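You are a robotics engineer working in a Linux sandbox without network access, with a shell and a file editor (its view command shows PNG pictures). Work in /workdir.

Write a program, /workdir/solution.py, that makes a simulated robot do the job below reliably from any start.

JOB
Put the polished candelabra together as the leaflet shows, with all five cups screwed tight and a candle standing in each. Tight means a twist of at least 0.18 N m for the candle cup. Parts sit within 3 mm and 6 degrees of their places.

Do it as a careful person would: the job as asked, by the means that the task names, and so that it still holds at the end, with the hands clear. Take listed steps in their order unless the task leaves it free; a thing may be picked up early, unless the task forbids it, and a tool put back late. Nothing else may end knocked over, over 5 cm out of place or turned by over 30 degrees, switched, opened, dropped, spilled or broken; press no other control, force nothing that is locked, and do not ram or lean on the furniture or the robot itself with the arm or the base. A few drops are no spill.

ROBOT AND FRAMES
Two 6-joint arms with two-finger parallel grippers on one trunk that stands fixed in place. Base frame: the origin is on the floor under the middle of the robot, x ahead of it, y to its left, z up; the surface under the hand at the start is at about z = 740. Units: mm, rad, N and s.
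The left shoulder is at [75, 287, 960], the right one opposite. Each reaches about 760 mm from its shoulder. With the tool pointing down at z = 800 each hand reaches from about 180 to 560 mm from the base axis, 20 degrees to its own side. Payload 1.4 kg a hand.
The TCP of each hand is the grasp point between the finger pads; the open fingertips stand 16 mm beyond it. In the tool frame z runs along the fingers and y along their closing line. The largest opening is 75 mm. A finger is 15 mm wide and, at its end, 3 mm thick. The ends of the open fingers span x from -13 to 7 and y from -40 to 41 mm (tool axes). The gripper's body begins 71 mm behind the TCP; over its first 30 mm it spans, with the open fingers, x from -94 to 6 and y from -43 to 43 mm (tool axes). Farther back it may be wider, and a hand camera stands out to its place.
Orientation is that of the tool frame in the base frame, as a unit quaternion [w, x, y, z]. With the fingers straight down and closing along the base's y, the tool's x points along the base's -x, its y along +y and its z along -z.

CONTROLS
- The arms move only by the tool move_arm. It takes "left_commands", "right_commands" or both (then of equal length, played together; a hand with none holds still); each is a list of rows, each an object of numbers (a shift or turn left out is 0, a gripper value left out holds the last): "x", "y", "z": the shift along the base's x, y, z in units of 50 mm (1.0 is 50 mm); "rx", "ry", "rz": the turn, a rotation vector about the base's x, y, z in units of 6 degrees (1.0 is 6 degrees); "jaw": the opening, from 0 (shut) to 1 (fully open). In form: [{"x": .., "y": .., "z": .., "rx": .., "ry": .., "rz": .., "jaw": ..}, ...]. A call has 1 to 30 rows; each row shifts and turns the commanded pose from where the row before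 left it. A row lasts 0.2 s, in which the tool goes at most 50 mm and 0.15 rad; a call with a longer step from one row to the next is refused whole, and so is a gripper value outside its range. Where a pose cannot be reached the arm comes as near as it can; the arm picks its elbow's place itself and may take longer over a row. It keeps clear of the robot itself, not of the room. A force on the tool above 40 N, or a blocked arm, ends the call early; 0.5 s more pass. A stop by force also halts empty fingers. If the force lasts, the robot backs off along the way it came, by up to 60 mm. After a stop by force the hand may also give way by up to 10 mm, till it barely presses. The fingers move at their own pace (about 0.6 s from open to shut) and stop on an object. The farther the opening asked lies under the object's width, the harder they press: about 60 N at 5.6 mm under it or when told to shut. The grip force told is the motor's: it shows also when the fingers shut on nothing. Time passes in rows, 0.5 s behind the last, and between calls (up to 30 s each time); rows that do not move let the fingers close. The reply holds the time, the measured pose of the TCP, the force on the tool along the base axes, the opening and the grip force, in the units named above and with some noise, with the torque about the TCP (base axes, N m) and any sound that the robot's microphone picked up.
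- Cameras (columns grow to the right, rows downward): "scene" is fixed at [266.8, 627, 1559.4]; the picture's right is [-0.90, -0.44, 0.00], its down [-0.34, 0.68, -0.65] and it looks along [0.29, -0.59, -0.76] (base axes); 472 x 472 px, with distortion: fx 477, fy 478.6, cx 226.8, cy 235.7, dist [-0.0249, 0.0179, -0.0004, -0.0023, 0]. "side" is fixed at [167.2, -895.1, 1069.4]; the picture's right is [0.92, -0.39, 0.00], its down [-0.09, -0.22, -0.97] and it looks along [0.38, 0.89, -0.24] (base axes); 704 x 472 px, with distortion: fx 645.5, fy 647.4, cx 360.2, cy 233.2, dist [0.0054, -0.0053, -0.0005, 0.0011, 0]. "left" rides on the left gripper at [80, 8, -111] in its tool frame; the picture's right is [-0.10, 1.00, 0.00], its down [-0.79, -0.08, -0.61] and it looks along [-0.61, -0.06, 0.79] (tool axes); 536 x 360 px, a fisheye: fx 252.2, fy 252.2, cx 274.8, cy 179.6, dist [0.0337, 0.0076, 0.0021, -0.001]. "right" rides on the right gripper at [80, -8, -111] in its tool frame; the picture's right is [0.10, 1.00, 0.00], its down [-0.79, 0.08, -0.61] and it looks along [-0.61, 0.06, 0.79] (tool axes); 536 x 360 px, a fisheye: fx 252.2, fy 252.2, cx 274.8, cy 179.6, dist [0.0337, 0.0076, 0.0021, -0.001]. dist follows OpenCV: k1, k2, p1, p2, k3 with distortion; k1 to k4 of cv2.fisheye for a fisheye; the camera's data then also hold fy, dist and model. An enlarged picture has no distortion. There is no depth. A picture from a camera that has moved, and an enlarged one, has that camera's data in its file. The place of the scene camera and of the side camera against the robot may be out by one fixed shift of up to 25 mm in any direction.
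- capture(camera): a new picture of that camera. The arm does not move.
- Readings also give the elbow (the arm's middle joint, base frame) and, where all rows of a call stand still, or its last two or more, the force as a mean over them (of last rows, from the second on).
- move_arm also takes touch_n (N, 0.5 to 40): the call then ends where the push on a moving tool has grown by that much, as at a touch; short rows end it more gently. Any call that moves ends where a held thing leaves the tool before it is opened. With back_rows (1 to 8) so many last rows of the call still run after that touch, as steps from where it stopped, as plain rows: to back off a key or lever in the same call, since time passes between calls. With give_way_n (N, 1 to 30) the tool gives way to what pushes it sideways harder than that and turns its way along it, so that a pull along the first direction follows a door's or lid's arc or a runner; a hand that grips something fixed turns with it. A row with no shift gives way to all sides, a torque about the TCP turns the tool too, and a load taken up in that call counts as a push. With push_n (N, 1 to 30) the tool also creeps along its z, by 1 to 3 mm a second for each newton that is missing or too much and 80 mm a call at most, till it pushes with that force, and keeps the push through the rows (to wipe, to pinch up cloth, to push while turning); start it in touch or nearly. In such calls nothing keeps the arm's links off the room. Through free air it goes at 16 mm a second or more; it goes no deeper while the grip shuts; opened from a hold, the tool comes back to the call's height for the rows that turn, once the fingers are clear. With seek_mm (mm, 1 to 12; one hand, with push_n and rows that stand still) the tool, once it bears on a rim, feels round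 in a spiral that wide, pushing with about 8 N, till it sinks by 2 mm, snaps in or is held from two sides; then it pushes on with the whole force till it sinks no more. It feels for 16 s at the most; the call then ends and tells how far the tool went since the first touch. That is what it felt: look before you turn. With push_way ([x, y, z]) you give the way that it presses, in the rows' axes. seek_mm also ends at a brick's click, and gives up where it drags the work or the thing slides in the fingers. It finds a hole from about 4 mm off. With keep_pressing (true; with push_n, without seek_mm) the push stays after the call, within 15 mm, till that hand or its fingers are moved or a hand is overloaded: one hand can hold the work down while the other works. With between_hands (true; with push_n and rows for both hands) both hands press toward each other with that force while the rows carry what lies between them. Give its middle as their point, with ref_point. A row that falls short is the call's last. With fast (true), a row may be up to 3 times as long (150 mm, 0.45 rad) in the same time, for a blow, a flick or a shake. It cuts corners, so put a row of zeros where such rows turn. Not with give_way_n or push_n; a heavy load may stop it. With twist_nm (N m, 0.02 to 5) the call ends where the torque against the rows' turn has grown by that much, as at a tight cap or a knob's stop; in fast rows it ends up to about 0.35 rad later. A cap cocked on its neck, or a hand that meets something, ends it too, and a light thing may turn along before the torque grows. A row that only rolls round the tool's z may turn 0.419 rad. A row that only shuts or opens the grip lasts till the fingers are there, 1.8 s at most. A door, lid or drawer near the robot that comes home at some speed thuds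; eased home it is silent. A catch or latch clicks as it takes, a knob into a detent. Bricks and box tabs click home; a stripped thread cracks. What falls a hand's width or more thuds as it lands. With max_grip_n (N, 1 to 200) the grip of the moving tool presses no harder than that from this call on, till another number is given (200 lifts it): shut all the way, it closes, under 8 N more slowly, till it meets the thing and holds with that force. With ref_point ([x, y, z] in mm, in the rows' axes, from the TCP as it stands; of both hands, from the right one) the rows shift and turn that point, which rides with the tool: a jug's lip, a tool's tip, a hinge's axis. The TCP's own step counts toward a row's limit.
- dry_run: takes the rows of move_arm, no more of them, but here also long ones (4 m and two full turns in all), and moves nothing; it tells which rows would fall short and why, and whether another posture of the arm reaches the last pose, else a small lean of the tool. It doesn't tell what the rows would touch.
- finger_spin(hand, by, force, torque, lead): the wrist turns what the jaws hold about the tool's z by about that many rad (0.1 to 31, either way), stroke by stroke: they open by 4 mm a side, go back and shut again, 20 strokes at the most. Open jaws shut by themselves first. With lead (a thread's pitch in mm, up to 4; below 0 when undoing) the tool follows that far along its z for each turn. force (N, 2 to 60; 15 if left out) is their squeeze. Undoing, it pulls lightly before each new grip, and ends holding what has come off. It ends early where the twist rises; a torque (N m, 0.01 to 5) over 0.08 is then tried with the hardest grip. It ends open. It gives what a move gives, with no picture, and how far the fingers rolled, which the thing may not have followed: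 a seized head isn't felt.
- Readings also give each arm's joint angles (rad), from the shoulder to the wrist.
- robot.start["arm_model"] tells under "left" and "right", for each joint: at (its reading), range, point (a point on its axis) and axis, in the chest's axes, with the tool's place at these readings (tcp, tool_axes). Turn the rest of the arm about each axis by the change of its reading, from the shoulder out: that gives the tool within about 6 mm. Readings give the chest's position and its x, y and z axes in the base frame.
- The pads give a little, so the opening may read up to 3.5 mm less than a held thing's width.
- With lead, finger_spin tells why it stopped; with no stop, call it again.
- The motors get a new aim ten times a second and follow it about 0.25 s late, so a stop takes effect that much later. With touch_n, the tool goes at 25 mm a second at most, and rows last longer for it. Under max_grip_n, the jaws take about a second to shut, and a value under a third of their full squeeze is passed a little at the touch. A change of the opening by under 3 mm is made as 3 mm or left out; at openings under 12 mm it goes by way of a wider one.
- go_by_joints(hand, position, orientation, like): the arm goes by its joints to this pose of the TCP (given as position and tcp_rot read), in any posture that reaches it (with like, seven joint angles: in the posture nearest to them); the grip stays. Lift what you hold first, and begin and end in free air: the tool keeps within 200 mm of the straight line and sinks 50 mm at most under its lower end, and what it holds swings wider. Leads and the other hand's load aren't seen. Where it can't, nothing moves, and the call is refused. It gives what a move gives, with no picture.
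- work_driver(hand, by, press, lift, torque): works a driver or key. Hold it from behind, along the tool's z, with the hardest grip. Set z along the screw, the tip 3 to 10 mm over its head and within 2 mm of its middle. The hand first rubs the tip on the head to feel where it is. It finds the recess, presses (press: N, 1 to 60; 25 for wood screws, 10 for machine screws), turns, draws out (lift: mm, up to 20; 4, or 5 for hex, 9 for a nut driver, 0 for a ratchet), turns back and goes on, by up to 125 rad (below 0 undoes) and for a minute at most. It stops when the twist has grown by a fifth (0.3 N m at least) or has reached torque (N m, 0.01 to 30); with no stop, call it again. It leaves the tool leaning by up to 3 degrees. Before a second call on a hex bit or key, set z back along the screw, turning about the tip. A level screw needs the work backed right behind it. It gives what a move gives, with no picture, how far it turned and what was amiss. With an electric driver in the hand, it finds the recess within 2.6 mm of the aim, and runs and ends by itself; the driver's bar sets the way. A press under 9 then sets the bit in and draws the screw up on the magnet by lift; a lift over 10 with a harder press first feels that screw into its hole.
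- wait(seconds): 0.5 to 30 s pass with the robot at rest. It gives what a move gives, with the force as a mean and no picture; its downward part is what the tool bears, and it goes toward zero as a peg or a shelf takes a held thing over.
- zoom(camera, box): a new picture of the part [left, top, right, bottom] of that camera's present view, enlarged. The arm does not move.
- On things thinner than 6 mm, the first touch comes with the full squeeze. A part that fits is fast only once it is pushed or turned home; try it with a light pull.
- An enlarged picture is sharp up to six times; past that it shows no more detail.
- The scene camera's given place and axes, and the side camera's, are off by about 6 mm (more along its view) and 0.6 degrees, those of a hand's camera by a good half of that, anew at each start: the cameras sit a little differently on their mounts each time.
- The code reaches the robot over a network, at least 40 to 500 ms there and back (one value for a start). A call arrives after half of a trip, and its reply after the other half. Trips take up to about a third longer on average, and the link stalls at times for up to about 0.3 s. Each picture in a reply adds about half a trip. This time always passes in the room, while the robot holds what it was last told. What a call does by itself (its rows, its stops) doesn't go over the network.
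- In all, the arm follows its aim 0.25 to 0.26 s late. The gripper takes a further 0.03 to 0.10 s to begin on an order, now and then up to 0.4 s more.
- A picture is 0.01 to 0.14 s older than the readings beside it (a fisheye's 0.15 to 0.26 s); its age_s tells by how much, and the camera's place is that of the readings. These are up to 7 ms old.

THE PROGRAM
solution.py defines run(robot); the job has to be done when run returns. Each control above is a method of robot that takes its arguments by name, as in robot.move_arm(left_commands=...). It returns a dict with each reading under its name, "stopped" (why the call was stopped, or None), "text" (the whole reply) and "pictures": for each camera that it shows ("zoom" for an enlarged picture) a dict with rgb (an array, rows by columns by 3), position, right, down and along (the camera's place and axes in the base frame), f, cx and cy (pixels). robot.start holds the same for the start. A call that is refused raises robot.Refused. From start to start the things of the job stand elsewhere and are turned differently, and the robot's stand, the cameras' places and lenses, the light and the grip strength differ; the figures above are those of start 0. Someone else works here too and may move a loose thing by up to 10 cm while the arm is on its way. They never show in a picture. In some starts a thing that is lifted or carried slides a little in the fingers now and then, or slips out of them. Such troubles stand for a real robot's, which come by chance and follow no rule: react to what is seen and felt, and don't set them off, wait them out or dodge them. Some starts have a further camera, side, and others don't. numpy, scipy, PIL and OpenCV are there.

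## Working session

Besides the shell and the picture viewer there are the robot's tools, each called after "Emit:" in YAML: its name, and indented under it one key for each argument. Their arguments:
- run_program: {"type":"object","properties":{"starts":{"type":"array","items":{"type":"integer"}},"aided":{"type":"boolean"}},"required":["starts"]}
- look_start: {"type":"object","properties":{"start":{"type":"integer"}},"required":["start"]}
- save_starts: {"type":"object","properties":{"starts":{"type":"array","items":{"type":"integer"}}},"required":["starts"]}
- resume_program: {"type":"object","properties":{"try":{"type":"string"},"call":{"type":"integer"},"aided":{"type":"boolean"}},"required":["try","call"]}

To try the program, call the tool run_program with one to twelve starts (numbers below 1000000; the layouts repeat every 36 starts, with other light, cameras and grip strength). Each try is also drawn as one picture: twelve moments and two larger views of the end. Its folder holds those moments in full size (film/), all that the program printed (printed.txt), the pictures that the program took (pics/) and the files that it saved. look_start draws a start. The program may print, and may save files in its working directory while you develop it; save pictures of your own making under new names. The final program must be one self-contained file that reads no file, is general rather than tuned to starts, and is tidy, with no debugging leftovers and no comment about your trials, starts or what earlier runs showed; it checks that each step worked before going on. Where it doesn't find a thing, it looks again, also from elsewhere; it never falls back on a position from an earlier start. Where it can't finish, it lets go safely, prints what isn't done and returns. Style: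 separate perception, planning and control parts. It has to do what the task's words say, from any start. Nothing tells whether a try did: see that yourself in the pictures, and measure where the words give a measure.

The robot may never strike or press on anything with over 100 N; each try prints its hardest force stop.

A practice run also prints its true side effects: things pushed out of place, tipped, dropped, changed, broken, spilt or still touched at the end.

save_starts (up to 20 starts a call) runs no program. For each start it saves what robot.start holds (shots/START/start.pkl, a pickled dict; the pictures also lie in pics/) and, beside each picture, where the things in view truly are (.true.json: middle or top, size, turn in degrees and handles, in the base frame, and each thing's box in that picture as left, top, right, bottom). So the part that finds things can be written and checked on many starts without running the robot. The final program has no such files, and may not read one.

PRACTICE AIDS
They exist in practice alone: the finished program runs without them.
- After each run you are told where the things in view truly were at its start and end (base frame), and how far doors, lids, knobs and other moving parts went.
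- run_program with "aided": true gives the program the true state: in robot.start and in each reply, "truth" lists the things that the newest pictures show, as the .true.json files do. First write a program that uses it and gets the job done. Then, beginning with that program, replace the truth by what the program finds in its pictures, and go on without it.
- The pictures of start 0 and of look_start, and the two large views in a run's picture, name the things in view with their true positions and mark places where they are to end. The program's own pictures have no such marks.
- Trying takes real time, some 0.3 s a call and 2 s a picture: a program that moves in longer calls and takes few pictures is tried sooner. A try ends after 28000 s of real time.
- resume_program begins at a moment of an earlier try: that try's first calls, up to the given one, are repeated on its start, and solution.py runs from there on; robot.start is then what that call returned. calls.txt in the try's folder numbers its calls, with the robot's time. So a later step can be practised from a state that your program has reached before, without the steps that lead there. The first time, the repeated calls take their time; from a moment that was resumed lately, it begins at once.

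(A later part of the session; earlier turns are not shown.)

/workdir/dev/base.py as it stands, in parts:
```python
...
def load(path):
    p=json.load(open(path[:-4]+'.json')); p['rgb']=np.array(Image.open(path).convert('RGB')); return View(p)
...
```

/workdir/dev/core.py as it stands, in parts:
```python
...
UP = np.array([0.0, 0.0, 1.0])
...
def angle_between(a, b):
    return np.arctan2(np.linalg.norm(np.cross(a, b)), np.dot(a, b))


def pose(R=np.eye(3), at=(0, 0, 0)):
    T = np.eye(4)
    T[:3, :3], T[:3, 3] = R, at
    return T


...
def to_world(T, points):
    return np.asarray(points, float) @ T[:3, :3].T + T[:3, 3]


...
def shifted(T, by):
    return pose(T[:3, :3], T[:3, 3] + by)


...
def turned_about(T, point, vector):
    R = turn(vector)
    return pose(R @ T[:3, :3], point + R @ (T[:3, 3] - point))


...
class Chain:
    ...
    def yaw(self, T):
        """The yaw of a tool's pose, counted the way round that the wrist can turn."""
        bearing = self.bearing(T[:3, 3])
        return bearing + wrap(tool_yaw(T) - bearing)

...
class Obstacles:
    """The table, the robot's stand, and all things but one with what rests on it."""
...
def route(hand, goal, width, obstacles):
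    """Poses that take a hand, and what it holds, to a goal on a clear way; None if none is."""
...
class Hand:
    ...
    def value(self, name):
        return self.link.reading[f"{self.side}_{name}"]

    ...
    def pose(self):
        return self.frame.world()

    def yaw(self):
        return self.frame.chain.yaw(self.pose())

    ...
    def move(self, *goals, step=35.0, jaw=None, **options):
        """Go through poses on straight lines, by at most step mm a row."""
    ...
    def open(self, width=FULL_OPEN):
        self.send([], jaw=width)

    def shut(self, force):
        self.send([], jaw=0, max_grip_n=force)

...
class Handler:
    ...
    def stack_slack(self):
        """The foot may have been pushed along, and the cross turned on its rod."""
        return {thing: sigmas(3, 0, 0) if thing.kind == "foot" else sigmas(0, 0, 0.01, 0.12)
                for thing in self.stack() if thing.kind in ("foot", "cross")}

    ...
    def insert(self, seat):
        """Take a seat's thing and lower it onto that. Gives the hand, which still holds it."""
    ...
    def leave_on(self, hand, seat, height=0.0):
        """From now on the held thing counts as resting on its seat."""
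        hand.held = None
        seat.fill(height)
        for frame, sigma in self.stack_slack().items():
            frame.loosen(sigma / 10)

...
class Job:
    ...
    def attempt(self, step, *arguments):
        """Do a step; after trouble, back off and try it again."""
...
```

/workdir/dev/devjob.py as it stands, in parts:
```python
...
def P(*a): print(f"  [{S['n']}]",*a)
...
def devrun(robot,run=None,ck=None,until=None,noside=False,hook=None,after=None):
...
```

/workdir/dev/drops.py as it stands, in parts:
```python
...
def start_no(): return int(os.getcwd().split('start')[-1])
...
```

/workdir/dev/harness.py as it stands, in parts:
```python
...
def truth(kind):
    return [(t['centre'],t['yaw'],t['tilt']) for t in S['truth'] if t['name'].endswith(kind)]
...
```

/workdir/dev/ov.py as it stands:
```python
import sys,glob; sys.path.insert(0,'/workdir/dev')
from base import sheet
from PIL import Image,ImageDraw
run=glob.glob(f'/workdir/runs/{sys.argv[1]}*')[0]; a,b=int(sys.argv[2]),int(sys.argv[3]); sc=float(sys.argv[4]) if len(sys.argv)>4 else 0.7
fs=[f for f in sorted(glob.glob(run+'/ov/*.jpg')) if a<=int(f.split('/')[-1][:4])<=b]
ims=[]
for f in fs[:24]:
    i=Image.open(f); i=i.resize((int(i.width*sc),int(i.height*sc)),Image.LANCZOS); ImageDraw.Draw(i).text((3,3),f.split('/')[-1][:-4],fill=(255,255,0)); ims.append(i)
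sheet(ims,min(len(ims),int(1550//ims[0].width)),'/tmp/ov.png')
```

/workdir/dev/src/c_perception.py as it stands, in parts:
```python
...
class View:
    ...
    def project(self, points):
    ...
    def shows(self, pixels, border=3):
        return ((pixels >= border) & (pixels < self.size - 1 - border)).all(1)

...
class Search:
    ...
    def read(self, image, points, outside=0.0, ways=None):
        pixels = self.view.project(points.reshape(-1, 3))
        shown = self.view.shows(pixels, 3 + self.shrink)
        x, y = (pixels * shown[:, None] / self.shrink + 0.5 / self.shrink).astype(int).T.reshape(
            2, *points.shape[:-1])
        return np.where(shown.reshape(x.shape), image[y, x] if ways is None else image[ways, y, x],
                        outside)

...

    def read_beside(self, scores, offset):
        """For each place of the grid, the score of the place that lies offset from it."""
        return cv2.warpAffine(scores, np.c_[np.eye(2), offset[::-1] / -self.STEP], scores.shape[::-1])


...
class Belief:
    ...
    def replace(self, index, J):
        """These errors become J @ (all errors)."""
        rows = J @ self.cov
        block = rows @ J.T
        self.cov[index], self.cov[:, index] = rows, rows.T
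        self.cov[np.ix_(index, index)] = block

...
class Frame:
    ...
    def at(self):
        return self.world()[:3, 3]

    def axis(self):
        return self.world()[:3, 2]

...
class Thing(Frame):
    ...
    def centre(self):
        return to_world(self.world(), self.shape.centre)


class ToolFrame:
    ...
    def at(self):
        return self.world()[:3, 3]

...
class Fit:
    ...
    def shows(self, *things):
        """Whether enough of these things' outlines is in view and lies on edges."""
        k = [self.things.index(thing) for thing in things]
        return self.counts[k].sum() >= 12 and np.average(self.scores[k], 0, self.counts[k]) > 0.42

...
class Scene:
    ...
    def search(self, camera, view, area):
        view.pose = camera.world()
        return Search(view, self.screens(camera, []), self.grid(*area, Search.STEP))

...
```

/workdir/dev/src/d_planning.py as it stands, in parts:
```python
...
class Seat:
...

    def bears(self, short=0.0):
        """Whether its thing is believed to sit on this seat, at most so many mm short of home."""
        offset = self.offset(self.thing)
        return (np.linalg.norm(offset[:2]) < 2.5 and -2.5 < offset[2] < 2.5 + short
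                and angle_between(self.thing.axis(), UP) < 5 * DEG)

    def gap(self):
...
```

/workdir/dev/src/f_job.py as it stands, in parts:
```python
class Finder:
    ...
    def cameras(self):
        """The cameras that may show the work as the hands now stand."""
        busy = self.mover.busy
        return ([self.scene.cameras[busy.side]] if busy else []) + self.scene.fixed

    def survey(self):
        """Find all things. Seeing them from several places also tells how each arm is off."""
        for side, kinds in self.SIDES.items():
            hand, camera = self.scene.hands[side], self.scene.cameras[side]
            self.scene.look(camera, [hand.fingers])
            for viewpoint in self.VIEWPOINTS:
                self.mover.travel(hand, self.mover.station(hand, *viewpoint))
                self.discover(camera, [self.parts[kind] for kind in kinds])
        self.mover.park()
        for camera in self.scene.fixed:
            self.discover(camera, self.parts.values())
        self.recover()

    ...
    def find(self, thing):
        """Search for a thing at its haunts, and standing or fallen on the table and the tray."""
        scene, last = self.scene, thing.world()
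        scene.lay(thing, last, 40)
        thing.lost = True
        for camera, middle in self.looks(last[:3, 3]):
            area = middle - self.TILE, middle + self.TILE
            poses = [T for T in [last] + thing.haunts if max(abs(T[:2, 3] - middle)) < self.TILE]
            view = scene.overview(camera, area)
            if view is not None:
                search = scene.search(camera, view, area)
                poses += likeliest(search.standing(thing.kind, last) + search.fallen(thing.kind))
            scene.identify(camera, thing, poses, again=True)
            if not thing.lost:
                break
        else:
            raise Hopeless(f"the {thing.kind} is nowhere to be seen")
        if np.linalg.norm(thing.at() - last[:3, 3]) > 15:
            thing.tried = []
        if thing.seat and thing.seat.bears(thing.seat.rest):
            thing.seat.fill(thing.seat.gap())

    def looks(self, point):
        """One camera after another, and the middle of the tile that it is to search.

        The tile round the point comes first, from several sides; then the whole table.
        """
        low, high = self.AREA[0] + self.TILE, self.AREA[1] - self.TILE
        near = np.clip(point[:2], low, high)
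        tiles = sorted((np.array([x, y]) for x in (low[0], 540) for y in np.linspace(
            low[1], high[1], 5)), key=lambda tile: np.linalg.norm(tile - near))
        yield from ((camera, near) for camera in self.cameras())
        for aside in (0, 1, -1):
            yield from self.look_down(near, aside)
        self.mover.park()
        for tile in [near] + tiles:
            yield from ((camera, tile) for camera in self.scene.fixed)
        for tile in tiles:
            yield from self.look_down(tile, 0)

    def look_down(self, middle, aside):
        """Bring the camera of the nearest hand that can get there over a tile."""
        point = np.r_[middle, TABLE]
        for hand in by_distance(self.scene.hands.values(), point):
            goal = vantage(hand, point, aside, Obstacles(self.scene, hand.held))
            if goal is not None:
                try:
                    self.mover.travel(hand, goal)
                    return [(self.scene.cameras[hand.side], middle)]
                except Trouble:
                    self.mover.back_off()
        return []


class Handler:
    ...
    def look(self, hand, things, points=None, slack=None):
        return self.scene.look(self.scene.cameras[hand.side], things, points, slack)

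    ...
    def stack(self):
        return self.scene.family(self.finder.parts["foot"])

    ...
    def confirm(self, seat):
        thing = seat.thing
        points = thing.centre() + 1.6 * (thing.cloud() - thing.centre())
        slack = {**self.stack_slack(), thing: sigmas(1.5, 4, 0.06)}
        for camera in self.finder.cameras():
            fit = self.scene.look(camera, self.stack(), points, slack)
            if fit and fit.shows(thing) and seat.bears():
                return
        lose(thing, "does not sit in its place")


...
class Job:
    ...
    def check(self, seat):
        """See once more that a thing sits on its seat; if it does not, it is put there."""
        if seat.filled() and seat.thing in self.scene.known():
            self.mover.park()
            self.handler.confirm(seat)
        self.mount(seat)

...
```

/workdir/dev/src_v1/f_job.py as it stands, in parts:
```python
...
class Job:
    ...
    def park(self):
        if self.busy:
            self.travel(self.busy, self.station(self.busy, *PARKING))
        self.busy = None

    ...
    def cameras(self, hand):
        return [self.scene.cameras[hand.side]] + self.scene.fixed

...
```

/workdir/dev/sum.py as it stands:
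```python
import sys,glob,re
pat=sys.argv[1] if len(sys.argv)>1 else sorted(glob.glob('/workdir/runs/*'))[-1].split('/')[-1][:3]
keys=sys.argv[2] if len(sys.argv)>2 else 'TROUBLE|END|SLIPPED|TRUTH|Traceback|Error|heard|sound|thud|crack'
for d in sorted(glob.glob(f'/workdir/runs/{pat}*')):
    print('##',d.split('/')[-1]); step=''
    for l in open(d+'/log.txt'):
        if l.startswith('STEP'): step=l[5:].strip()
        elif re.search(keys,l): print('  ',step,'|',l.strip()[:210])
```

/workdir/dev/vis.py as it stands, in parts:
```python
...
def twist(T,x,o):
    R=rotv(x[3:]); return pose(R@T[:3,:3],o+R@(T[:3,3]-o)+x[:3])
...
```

```bash
cd /workdir; python3 dev/ov.py 024_start44 821 824 0.6; grep -E "aligned|inserted|TROUBLE|took|STOPPED|SLIPPED" runs/024_start48/log.txt | head -48 | cut -c1-170
```

```text
  [55] TROUBLE Trouble('the hand does not get down to the foot')
  [70] took foot right pitch 35/35 w 7.8 in hand [57.18 -0.01 96.59] axis [0.01 0.01 1.  ]
  [88] took collar left pitch -13/-13 w 35.4 in hand [-2.02  0.06 18.69] axis [-0.  0.  1.]
  [114] aligned [-2.11  1.17  1.54] doubt [0.52 0.48 0.41] in hand [-2.27  0.04 19.01]
   [115] STOPPED: stopped in row 12 (left hand): the force on the tool changed by as much as was asked; the commanded pose now lies on the row's line, as far along as the
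   [117] STOPPED: stopped in row 5 (left hand): the force on the tool changed by as much as was asked; the commanded pose now lies on the row's line, as far along as the 
  [118] TROUBLE Trouble('the collar does not go down')
  [130] aligned [0.22 0.08 2.44] doubt [0.24 0.21 0.26] in hand [-2.41  0.03 18.87]
  [133] inserted [-0.25 -0.8  -0.52] [ 0.1  -0.09] F [1.2, 0.6, 5.2]
  [144] took baluster left pitch -12/-12 w 39.8 in hand [ 0.21 -0.01 20.98] axis [-0. -0.  1.]
  [153] aligned [0.12 0.14 2.81] doubt [0.2  0.2  0.22] in hand [ 0.72  0.04 20.88]
   [154] STOPPED: stopped in row 12 (left hand): the force on the tool changed by as much as was asked; the commanded pose now lies on the row's line, as far along as the
   [156] STOPPED: stopped in row 4 (left hand): the force on the tool changed by as much as was asked; the commanded pose now lies on the row's line, as far along as the 
  [157] TROUBLE Trouble('the baluster does not go down')
   [160] left SLIPPED(0.48) baluster f=1145 score 0.66 n=393 chi=0.4 d=[-0.4 -0.5  0.2] [-1.4  1.5 -0.1]
  [181] aligned [-0.35 -0.17  2.71] doubt [0.27 0.26 0.32] in hand [ 0.14  0.   20.66]
  [184] inserted [ 0.23  1.28 -0.35] [-0.27 -0.09] F [-1.8, 2.8, 2.6]
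  [199] took cross left pitch 15/15 w 28.9 in hand [ 7.97  0.   41.83] axis [0.01 0.   1.  ]
  [223] aligned [-0.25  0.3   3.03] doubt [0.3  0.38 0.37] in hand [ 7.92  0.09 41.75]
   [224] STOPPED: stopped in row 12 (left hand): the force on the tool changed by as much as was asked; the commanded pose now lies on the row's line, as far along as the
   [226] STOPPED: stopped in row 6 (left hand): the force on the tool changed by as much as was asked; the commanded pose now lies on the row's line, as far along as the 
  [227] TROUBLE Trouble('the cross does not go down')
  [245] aligned [0.09 0.35 2.53] doubt [0.12 0.26 0.33] in hand [ 7.94  0.09 41.71]
   [246] STOPPED: stopped in row 11 (left hand): the force on the tool changed by as much as was asked; the commanded pose now lies on the row's line, as far along as the
   [248] STOPPED: stopped in row 4 (left hand): the force on the tool changed by as much as was asked; the commanded pose now lies on the row's line, as far along as the 
  [249] TROUBLE Trouble('the cross does not go down')
  [261] aligned [-0.07 -0.06  2.49] doubt [0.12 0.24 0.28] in hand [ 7.96  0.08 41.66]
   [262] STOPPED: stopped in row 11 (left hand): the force on the tool changed by as much as was asked; the commanded pose now lies on the row's line, as far along as the
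   [264] STOPPED: stopped in row 5 (left hand): the force on the tool changed by as much as was asked; the commanded pose now lies on the row's line, as far along as the 
  [265] TROUBLE Trouble('the cross does not go down')
  [277] aligned [0.17 0.02 1.42] doubt [0.12 0.24 0.28] in hand [ 7.96  0.08 41.62]
  [280] inserted [-0.33 -0.01 -0.13] [0.19 0.  ] F [0.4, 1.2, 6.4]
  [290] took sleeve left pitch 0/0 w 21.8 in hand [ 0.62 -0.08 23.06] axis [-0.  0.  1.]
  [300] aligned [0.05 0.31 2.88] doubt [0.16 0.2  0.25] in hand [ 0.82 -0.07 22.67]
  [303] inserted [-0.49 -0.05 -0.37] [ 0.16 -0.04] F [0.7, 0.1, -0.3]
  [313] took pan right pitch 20/20 w 48.1 in hand [ 0.1   0.16 16.05] axis [0. 0. 1.]
  [324] aligned [-0.05  0.05  2.45] doubt [0.19 0.22 0.26] in hand [ 0.08  0.15 16.12]
  [325] inserted [-0.48 -0.01  0.01] [-0.29 -0.28] F [0.6, 1.8, 3.2]
  [339] took pan right pitch 30/30 w 47.1 in hand [-0.75  0.11 14.93] axis [0. 0. 1.]
  [354] aligned [-0.23 -0.04  3.21] doubt [0.22 0.23 0.21] in hand [-0.87  0.1  15.13]
  [355] inserted [ 0.15 -1.09 -0.84] [0.08 0.07] F [-1.0, 0.6, 1.7]
  [365] took pan right pitch 30/30 w 47.6 in hand [ 0.12  0.15 16.38] axis [0. 0. 1.]
  [372] aligned [ 0.22 -0.41  3.51] doubt [0.13 0.14 0.11] in hand [ 0.12  0.16 16.34]
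  [373] inserted [ 0.17  1.13 -2.03] [-0.01 -0.16] F [0.0, -1.4, 1.5]
  [385] took pan right pitch 30/30 w 47.8 in hand [-0.33  0.14 15.28] axis [ 0. -0.  1.]
  [396] aligned [-0.16  0.24  2.36] doubt [0.21 0.25 0.21] in hand [-0.37  0.14 15.35]
  [397] inserted [-0.06 -0.83 -0.26] [0.18 0.07] F [-2.7, -2.4, 1.8]
  [407] took pan right pitch 30/30 w 47.3 in hand [ 0.01  0.04 14.91] axis [0.01 0.   1.  ]
```

View /tmp/ov.png

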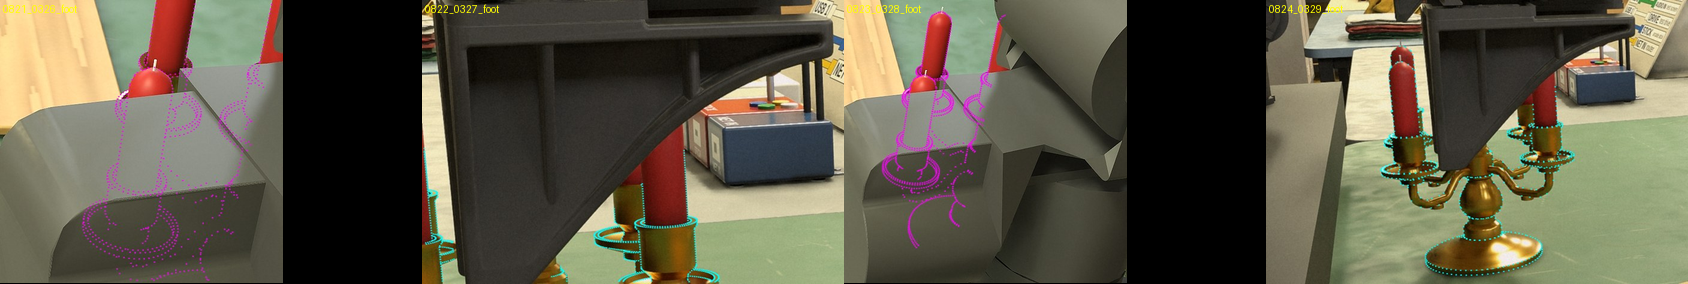

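```bash
cd /workdir; python3 dev/sum.py 024 'TIGHTEN' | sed 's/TIGHTEN //; s/ of 5 |//' | cut -c1-150 | head -70
```

```text
## 024_start44
   cup 1 [382] True idle 0.07 h -1.9 turn 48 [-0.02, 0.16, 0.24, 0.19, 0.21, 0.17, 0.07, 0.21, 0.25, 0.28, 0.35, 0.35, 0.37, 0.42] side [-0.77 -0.02]
   cup 2 [487] True idle 0.04 h -0.9 turn 24 [-0.07, 0.14, 0.1, 0.11, 0.25, 0.32, 0.41, 0.45] side [-0.12 -0.86]
   cup 3 [554] True idle 0.06 h -0.2 turn 16 [-0.05, 0.13, 0.26, 0.34, 0.46, 0.52] side [0.67 0.78]
   cup 4 [618] True idle 0.06 h -0.4 turn 16 [-0.11, 0.2, 0.32, 0.28, 0.44, 0.55] side [ 0.35 -2.47]
   cup 5 [675] True idle 0.04 h -0.2 turn 12 [-0.11, 0.23, 0.28, 0.35, 0.51] side [-0.34 -0.12]
## 024_start45
   cup 1 [413] True idle 0.07 h -0.9 turn 29 [-0.04, 0.18, 0.18, 0.24, 0.25, 0.31, 0.29, 0.37, 0.42] side [ 0.2  -0.26]
   cup 2 [481] True idle 0.07 h -0.7 turn 13 [-0.02, 0.21, 0.36, 0.42, 0.45] side [-0.14 -1.35]
   cup 3 [550] True idle 0.07 h -0.5 turn 16 [-0.02, 0.22, 0.31, 0.35, 0.44, 0.53] side [ 0.91 -0.82]
   cup 4 [626] True idle 0.05 h 0.1 turn 9 [-0.05, 0.17, 0.37, 0.37] side [-0.13  1.32]
   cup 5 [685] True idle 0.07 h -0.3 turn 12 [-0.04, 0.24, 0.3, 0.39, 0.46] side [ 0.39 -0.02]
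## 024_start46
   cup 1 [416] True idle 0.06 h -1.7 turn 37 [-0.03, 0.14, 0.19, 0.23, 0.19, 0.23, 0.27, 0.31, 0.34, 0.37, 0.44] side [0.05 0.22]
   cup 2 [478] True idle 0.04 h -0.2 turn 12 [-0.05, 0.22, 0.3, 0.41, 0.42] side [1.23 0.17]
   cup 3 [541] True idle 0.06 h -0.2 turn 12 [-0.06, 0.22, 0.31, 0.36, 0.46] side [-0.14  0.33]
   cup 4 [605] True idle 0.05 h -0.2 turn 12 [-0.07, 0.16, 0.29, 0.37, 0.44] side [ 0.08 -0.47]
   cup 5 [671] True idle 0.06 h 0.2 turn 16 [-0.02, 0.18, 0.33, 0.31, 0.45, 0.5] side [ 0.58 -1.16]
## 024_start47
   cup 1 [412] True idle 0.06 h -1.4 turn 33 [-0.01, 0.17, 0.19, 0.21, 0.19, 0.22, 0.27, 0.31, 0.36, 0.37] side [-0.88  0.74]
   cup 2 [488] True idle 0.04 h 0.2 turn 13 [-0.05, 0.2, 0.31, 0.34, 0.43] side [-0.17 -1.13]
   cup 3 [557] True idle 0.07 h -0.2 turn 12 [-0.09, 0.21, 0.27, 0.4, 0.44] side [-0.47 -1.41]
   cup 4 [616] True idle 0.06 h -0.3 turn 12 [-0.11, 0.23, 0.35, 0.36, 0.46] side [0.24 0.37]
   cup 5 [681] True idle 0.04 h 0.1 turn 12 [-0.05, 0.18, 0.28, 0.35, 0.46] side [0.75 1.5 ]
## 024_start48
   cup 1 [495] True idle 0.03 h -1.3 turn 32 [-0.11, 0.17, 0.25, 0.21, 0.29, 0.28, 0.27, 0.31, 0.4, 0.41] side [-1.05  0.14]
   cup 2 [576] True idle 0.04 h -0.4 turn 13 [-0.02, 0.15, 0.29, 0.38, 0.45] side [0.31 0.12]
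   cup 3 [648] True idle 0.07 h 0.2 turn 12 [-0.06, 0.26, 0.35, 0.41, 0.56] side [-0.54  0.31]
   cup 4 [722] True idle 0.05 h -0.6 turn 12 [-0.12, 0.21, 0.27, 0.39, 0.49] side [ 0.01 -0.29]
   cup 5 [802] True idle 0.03 h 0.8 turn 12 [-0.13, 0.17, 0.28, 0.37, 0.46] side [ 0.04 -1.08]
## 024_start49
   cup 1 [426] True idle 0.07 h -0.8 turn 36 [-0.09, 0.15, 0.16, 0.21, 0.21, 0.25, 0.29, 0.32, 0.35, 0.39, 0.48] side [1.08 1.06]
   cup 2 [498] True idle 0.06 h -0.3 turn 16 [-0.09, 0.25, 0.25, 0.35, 0.38, 0.49] side [2.12 0.43]
   cup 3 [565] True idle 0.04 h -0.3 turn 12 [-0.07, 0.2, 0.29, 0.37, 0.43] side [ 0.38 -0.47]
   cup 4 [637] True idle 0.04 h -0.6 turn 16 [-0.04, 0.17, 0.26, 0.32, 0.44, 0.53] side [ 0.6  -0.25]
   cup 5 [711] True idle 0.04 h -0.1 turn 12 [-0.05, 0.24, 0.31, 0.39, 0.51] side [-0.14  0.5 ]
## 024_start50
   cup 1 [346] True idle 0.07 h -0.7 turn 29 [-0.11, 0.15, 0.19, 0.24, 0.24, 0.24, 0.31, 0.37, 0.43] side [ 0.15 -1.65]
   cup 2 [426] True idle 0.04 h -0.1 turn 12 [-0.06, 0.24, 0.3, 0.38, 0.48] side [1.05 0.95]
   cup 3 [491] True idle 0.07 h -0.1 turn 24 [-0.11, 0.13, 0.08, 0.22, 0.31, 0.35, 0.45, 0.49] side [1.36 1.03]
   cup 4 [566] True idle 0.05 h 0.3 turn 9 [-0.01, 0.24, 0.36, 0.5] side [ 0.48 -0.73]
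   cup 5 [628] True idle 0.06 h 0.3 turn 9 [0.03, 0.26, 0.38, 0.46] side [ 0.79 -0.59]
## 024_start51
   cup 1 [371] True idle 0.07 h -0.7 turn 33 [-0.11, 0.11, 0.22, 0.18, 0.22, 0.27, 0.29, 0.29, 0.38, 0.45] side [-0.08 -0.17]
   cup 2 [442] True idle 0.07 h -0.3 turn 16 [-0.03, 0.21, 0.29, 0.36, 0.42, 0.5] side [-0.38  0.16]
   cup 3 [504] True idle 0.06 h 0.3 turn 12 [-0.06, 0.2, 0.3, 0.39, 0.48] side [-0.14 -1.27]
   cup 4 [568] True idle 0.05 h 0.1 turn 12 [-0.04, 0.23, 0.31, 0.4, 0.45] side [-1.22 -0.45]
   cup 5 [636] True idle 0.07 h 0.1 turn 12 [-0.06, 0.24, 0.26, 0.37, 0.43] side [ 0.32 -0.36]
```

```bash
cd /workdir; cat > /tmp/y.py <<'E'
import pickle,sys,re,numpy as np
for s in range(44,52):
    d=f'/workdir/runs/024_start{s}'
    calls=pickle.load(open(d+'/calls.pkl','rb'))
    n0=int(re.search(r'\[(\d+)\] TIGHTEN',open(d+'/log.txt').read()).group(1))
    out=[];last=None
    for n,name,k,r in calls:
        t={x['name']:x for x in r.get('truth',[]) } if r.get('truth') else {}
        if 'candle cup' in t and 'candelabra foot' in t and n>n0-25 and t['candle cup']['centre'][2]>890:
            rel=(t['candle cup']['yaw']-t['candelabra foot']['yaw']+180)%360-180
            cr=(t['brass arm cross']['yaw']-t['candelabra foot']['yaw']+180)%360-180 if 'brass arm cross' in t else None
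            v=(round(rel),round(t['candelabra foot']['yaw']),cr and round(cr))
            if v!=last: out.append((n-n0,)+v); last=v
    print(s,out[:16])
E
python3 /tmp/y.py | cut -c1-400
```

```text
44 [(-24, 28, -134, -2), (-22, 176, -134, -2), (-21, 174, -134, -2), (-15, 83, -134, -2), (-12, 81, -134, -2), (-11, 78, -135, -1), (-10, 74, -135, -1), (-9, 71, -135, -1), (-6, 70, -135, -1), (-5, 66, -135, -1), (-4, 62, -135, -1), (-3, 59, -135, -1), (-2, 56, -135, -1), (-1, 53, -135, -1), (0, 50, -135, -1), (201, 50, -135, -2)]
45 [(-24, -139, -116, -17), (-23, 5, -116, -17), (-22, 3, -116, -17), (-16, 143, -116, -17), (-15, 140, -116, -17), (-10, 50, -116, -17), (-7, 49, -116, -17), (-6, 45, -116, -17), (-5, 41, -116, -17), (-4, 37, -116, -17), (-3, 34, -116, -17), (-2, 30, -116, -17), (-1, 26, -116, -17), (0, 23, -116, -17), (68, 23, -116, -18), (192, 24, -117, -17)]
46 [(-24, 64, -131, -4), (-21, -147, -131, -4), (-12, 91, -131, -4), (-9, 89, -131, -4), (-8, 85, -131, -4), (-7, 82, -131, -4), (-6, 78, -131, -4), (-5, 74, -131, -4), (-4, 71, -131, -4), (-3, 67, -131, -4), (-2, 64, -131, -4), (-1, 60, -131, -4), (0, 57, -131, -4), (50, 56, -131, -4), (61, 57, -132, -3), (63, 57, -132, -4)]
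47 [(-24, 43, -114, -20), (-19, -168, -114, -20), (-11, 70, -114, -20), (-8, 68, -114, -20), (-7, 65, -114, -20), (-6, 61, -114, -20), (-5, 57, -114, -20), (-4, 53, -114, -20), (-3, 50, -114, -20), (-2, 46, -114, -21), (-1, 44, -115, -20), (0, 40, -115, -20), (234, 40, -115, -21)]
48 [(-24, 21, -94, -41), (-18, 170, -94, -41), (-11, 48, -94, -41), (-8, 47, -94, -41), (-7, 43, -94, -41), (-6, 39, -94, -41), (-5, 35, -94, -41), (-4, 32, -94, -41), (-3, 28, -94, -41), (-2, 24, -94, -41), (-1, 21, -94, -41), (0, 17, -94, -41), (44, 18, -95, -40), (153, 18, -95, -41), (199, 18, -95, -40), (227, 18, -95, -41)]
49 [(-24, 20, -112, -22), (-20, 169, -112, -22), (-12, 54, -112, -22), (-9, 52, -112, -22), (-8, 49, -112, -22), (-7, 45, -112, -22), (-6, 41, -112, -22), (-5, 38, -112, -23), (-4, 34, -112, -23), (-3, 30, -112, -23), (-2, 27, -112, -23), (-1, 23, -112, -23), (0, 20, -112, -23), (137, 19, -112, -23), (191, 19, -112, -24), (210, 20, -113, -23)]
50 [(-24, 23, -120, -15), (-20, 169, -120, -15), (-19, 166, -120, -15), (-10, 83, -120, -15), (-7, 81, -120, -15), (-6, 77, -120, -15), (-5, 73, -120, -15), (-4, 70, -120, -15), (-3, 66, -120, -15), (-2, 62, -120, -15), (-1, 59, -120, -15), (0, 55, -120, -15), (67, 55, -120, -16), (192, 56, -121, -15), (246, 56, -121, -16), (262, 56, -121, -15)]
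51 [(-24, 73, -138, 4), (-19, -137, -138, 4), (-11, 85, -138, 4), (-9, 86, -138, 4), (-8, 83, -138, 4), (-7, 80, -138, 4), (-6, 76, -138, 4), (-5, 72, -138, 4), (-4, 69, -138, 4), (-3, 66, -138, 4), (-2, 62, -138, 4), (-1, 58, -138, 3), (0, 55, -138, 3), (51, 56, -139, 4), (70, 55, -139, 4), (92, 56, -139, 4)]
```

```bash
cd /workdir; python3 - <<'E'
def sub(p,a,b):
    s=open(p).read(); assert s.count(a)==1,(p,a,s.count(a)); open(p,'w').write(s.replace(a,b))
J='dev/src/f_job.py'; D='dev/src/d_planning.py'
sub(J,'''        if thing.seat and thing.seat.bears(thing.seat.rest):
''','''        if thing.seat and thing.seat.bears(within=7):
''')
sub(D,'''    def bears(self, short=0.0):
        """Whether its thing is believed to sit on this seat, at most so many mm short of home."""
        offset = self.offset(self.thing)
        return (np.linalg.norm(offset[:2]) < 2.5 and -2.5 < offset[2] < 2.5 + short
                and angle_between(self.thing.axis(), UP) < 5 * DEG)
''','''    def bears(self, within):
        """Whether its thing is believed to sit upright on this seat, give or take so many mm."""
        offset = self.offset(self.thing)
        return (max(np.linalg.norm(offset[:2]), abs(offset[2])) < within
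                and angle_between(self.thing.axis(), UP) < 5 * DEG)
''')
sub(J,'''        yield from ((camera, near) for camera in self.cameras())
        for aside in (0, 1, -1):
            yield from self.look_down(near, aside)
        self.mover.park()
        for tile in [near] + tiles:
            yield from ((camera, tile) for camera in self.scene.fixed)
        for tile in tiles:
            yield from self.look_down(tile, 0)

    def look_down(self, middle, aside):
        """Bring the camera of the nearest hand that can get there over a tile."""
        point = np.r_[middle, TABLE]
        for hand''','''        yield from ((camera, near) for camera in self.views(np.r_[near, TABLE]))
        self.mover.park()
        for tile in [near] + tiles:
            yield from ((camera, tile) for camera in self.scene.fixed)
        for tile in tiles:
            yield from ((camera, tile) for camera in self.look_down(np.r_[tile, TABLE], 0))

    def views(self, point):
        """Cameras to look at a point with: as they stand, then brought over it from three sides."""
        yield from self.cameras()
        for aside in (0, 1, -1):
            yield from self.look_down(point, aside)

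    def look_down(self, point, aside):
        """Bring the camera of the nearest hand that can get there over a point."""
        for hand''')
sub(J,'''                    return [(self.scene.cameras[hand.side], middle)]''','''                    return [self.scene.cameras[hand.side]]''')
sub(J,'''        for camera in self.finder.cameras():
            fit = self.scene.look(camera, self.stack(), points, slack)
            if fit and fit.shows(thing) and seat.bears():''','''        for camera in self.finder.views(thing.centre()):
            fit = self.scene.look(camera, self.stack(), points, slack)
            if fit and fit.shows(thing) and seat.bears(within=2.5):''')
sub(J,'''            self.mover.park()
            self.handler.confirm(seat)''','''            self.handler.confirm(seat)''')
E
grep -n "bears(" dev/src/*.py dev/drops.py dev/devjob.py; awk 'length>100{print FILENAME":"FNR": "$0}' dev/src/*.py; cat dev/drops.py | head -60
```

```text
dev/src/d_planning.py:266:    def bears(self, within):
dev/src/f_job.py:78:        if thing.seat and thing.seat.bears(within=7):
dev/src/f_job.py:319:            if fit and fit.shows(thing) and seat.bears(within=2.5):
dev/src/c_perception.py:130:                     pixels = np.clip(view.project(points) / self.shrink, -4000, 4000).astype(np.int32)
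dev/src/c_perception.py:184:             score[members] = (0.5 * self.read(self.edges, to_world(T, points) + at, ways=ways).mean(1)
dev/src/c_perception.py:229:         maps = [sum(weight * self.read_beside(image, T[:2, :2] @ at) for image, weight, at in probes)
dev/src/c_perception.py:235:         return cv2.warpAffine(scores, np.c_[np.eye(2), offset[::-1] / -self.STEP], scores.shape[::-1])
dev/src/c_perception.py:651:         """A new picture: enlarged round the points if there are any. None if they are not in view."""
dev/src/e_control.py:98:             count = int(max(np.linalg.norm(twist[:3]) / step, np.linalg.norm(twist[3:]) / 0.148)) + 1
dev/src/e_control.py:165:         way = route(hand, goal, max(hand.value("width"), jaw or 0), Obstacles(self.scene, hand.held))
"dev: drop things on purpose to try the search and the rescue"
from devjob import *
def start_no(): return int(os.getcwd().split('start')[-1])
def seat_for(job,kind):
    h={'collar':22,'baluster':42,'sleeve':106,'pan':140,'cup':143,'candle':157}[kind]
    return Seat(kind,job.foot,h*UP,max(ROD_TOP-h,12))
def drop(job,kind,height,lean,rng,share):
    H,M=job.handler,job.mover
    print(f'STEP drop {kind} {height} {lean} {share}')
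    seat=seat_for(job,kind)
    cands=[t for t in job.loose_things() if t.kind==kind and not getattr(t,'used',0)]
    thing=min(cands,key=lambda t:np.linalg.norm(t.at()-job.foot.at())); thing.used=1; start=thing.at()
    hand,yaw=job.attempt(H.take,thing,seat)
    at=start+share*(job.foot.at()-start); at[2]=job.scene.level(at)+height
    ob=Obstacles(job.scene,thing)
    for up in range(0,120,5):
        goal=hand.carrying(at+up*UP,UP,hand.yaw()); goal=turned_about(goal,at+up*UP,goal[:3,1]*lean*DEG)
        if ob.around(hand,goal,60)>6 and reach(hand,[goal])>0.03: break
    M.travel(hand,goal); P('DROPPING from',thing.at())
    hand.open(hand.value('width')+14); job.scene.link.call('wait',seconds=1.5)
    try: M.check_hold(hand)
    except Trouble: M.back_off()
    job.attempt(H.take,thing,seat)
    P('RECOVERED',kind)
    job.attempt(lambda:[H.put_aside(h) for h in H.hands if h.held]); job.attempt(job.finder.recover)
def scenario(plan):
    def after(job):
        rng=np.random.default_rng(start_no())
        for k,(kind,height,lean,share) in enumerate(plan):
            try: drop(job,kind,height,lean,rng,share)
            except Trouble as e:
                P('FAILED',kind,e)
                for t in list(job.scene.things):
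                    if t.lost: job.scene.things.remove(t)
                job.let_go()
            checkpoint(job,job.scene.link,f'drop{k}')
    return after
```

```bash
cd /workdir; python3 - <<'E'
def sub(p,a,b):
    s=open(p).read(); assert s.count(a)==1,(p,a,s.count(a)); open(p,'w').write(s.replace(a,b))
C='dev/src/c_perception.py'; K='dev/src/e_control.py'
sub(C,'''                    pixels = np.clip(view.project(points) / self.shrink, -4000, 4000).astype(np.int32)
''','''                    pixels = np.int32(np.clip(view.project(points) / self.shrink, -4000, 4000))
''')
sub(C,'''            score[members] = (0.5 * self.read(self.edges, to_world(T, points) + at, ways=ways).mean(1)
                              + 0.3 * self.read(colour, body + at).mean(1)
                              - 0.3 * self.read(colour, to_world(T, ring) + at).mean(1))
''','''            edge = self.read(self.edges, to_world(T, points) + at, ways=ways).mean(1)
            inside = self.read(colour, body + at).mean(1)
            outside = self.read(colour, to_world(T, ring) + at).mean(1)
            score[members] = 0.5 * edge + 0.3 * (inside - outside)
''')
sub(C,'''        maps = [sum(weight * self.read_beside(image, T[:2, :2] @ at) for image, weight, at in probes)
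                for T in poses]
''','''        maps = [sum(weight * self.beside(image, T[:2, :2] @ at) for image, weight, at in probes)
                for T in poses]
''')
sub(C,'''    def read_beside(self, scores, offset):''','''    def beside(self, scores, offset):''')
sub(C,'''        return cv2.warpAffine(scores, np.c_[np.eye(2), offset[::-1] / -self.STEP], scores.shape[::-1])
''','''        shift = np.c_[np.eye(2), offset[::-1] / -self.STEP]
        return cv2.warpAffine(scores, shift, scores.shape[::-1])
''')
sub(C,'''"""A new picture: enlarged round the points if there are any. None if they are not in view."""''','''"""A new picture, enlarged round the points if there are any; None if it misses them."""''')
sub(K,'''            count = int(max(np.linalg.norm(twist[:3]) / step, np.linalg.norm(twist[3:]) / 0.148)) + 1
''','''            way, angle = np.linalg.norm(twist[:3]), np.linalg.norm(twist[3:])
            count = int(max(way / step, angle / 0.148)) + 1
''')
sub(K,'''        way = route(hand, goal, max(hand.value("width"), jaw or 0), Obstacles(self.scene, hand.held))
''','''        width = max(hand.value("width"), jaw or 0)
        way = route(hand, goal, width, Obstacles(self.scene, hand.held))
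''')
E
grep -n read_beside dev/src/*.py dev/*.py | grep -v core.py; awk 'length>100{print FILENAME":"FNR": "$0}' dev/src/*.py; python3 dev/build.py
cat > dev/breakaway.py <<'E'
"dev: measure the twist that undoes each cup"
from drops import *
def undo(job):
    H=job.handler
    for name,seat in job.dev_seats.items():
        if not name.startswith('cup'): continue
        print('STEP undo',name)
        hand=job.attempt(job.grip_again,seat); hand.shut(50)
        hand.move(shifted(hand.pose(),-3*UP))
        y0=hand.yaw(); out=[(0,hand.value('torque')[2])]; ax=seat.bearer.axis(); rel=[]
        for k in range(18):
            hand.move(turned_about(hand.pose(),hand.held.at(),0.06*ax))
            out.append((round(np.degrees(hand.yaw()-y0)),hand.value('torque')[2]))
        P('UNDO',name,out,'F',hand.value('wrist_force'))
        H.leave_on(hand,seat); 
        hand.move(shifted(hand.pose(),30*UP),step=20,jaw=43); H.look(hand,H.stack(),None,H.stack_slack())
        P('foot now',truth('foot'),truth('cup'))
E
cat > solution.py <<'E'
import sys; sys.path.insert(0,'/workdir/dev')
from breakaway import *
def run(robot):
    if start_no() in (52,53): devrun(robot,until='cup5',after=undo)
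    else: devrun(robot,noside=start_no()%2==1)
E
python3 -c "import sys; sys.path.insert(0,'dev'); import breakaway"
```

```text
(no output)
```

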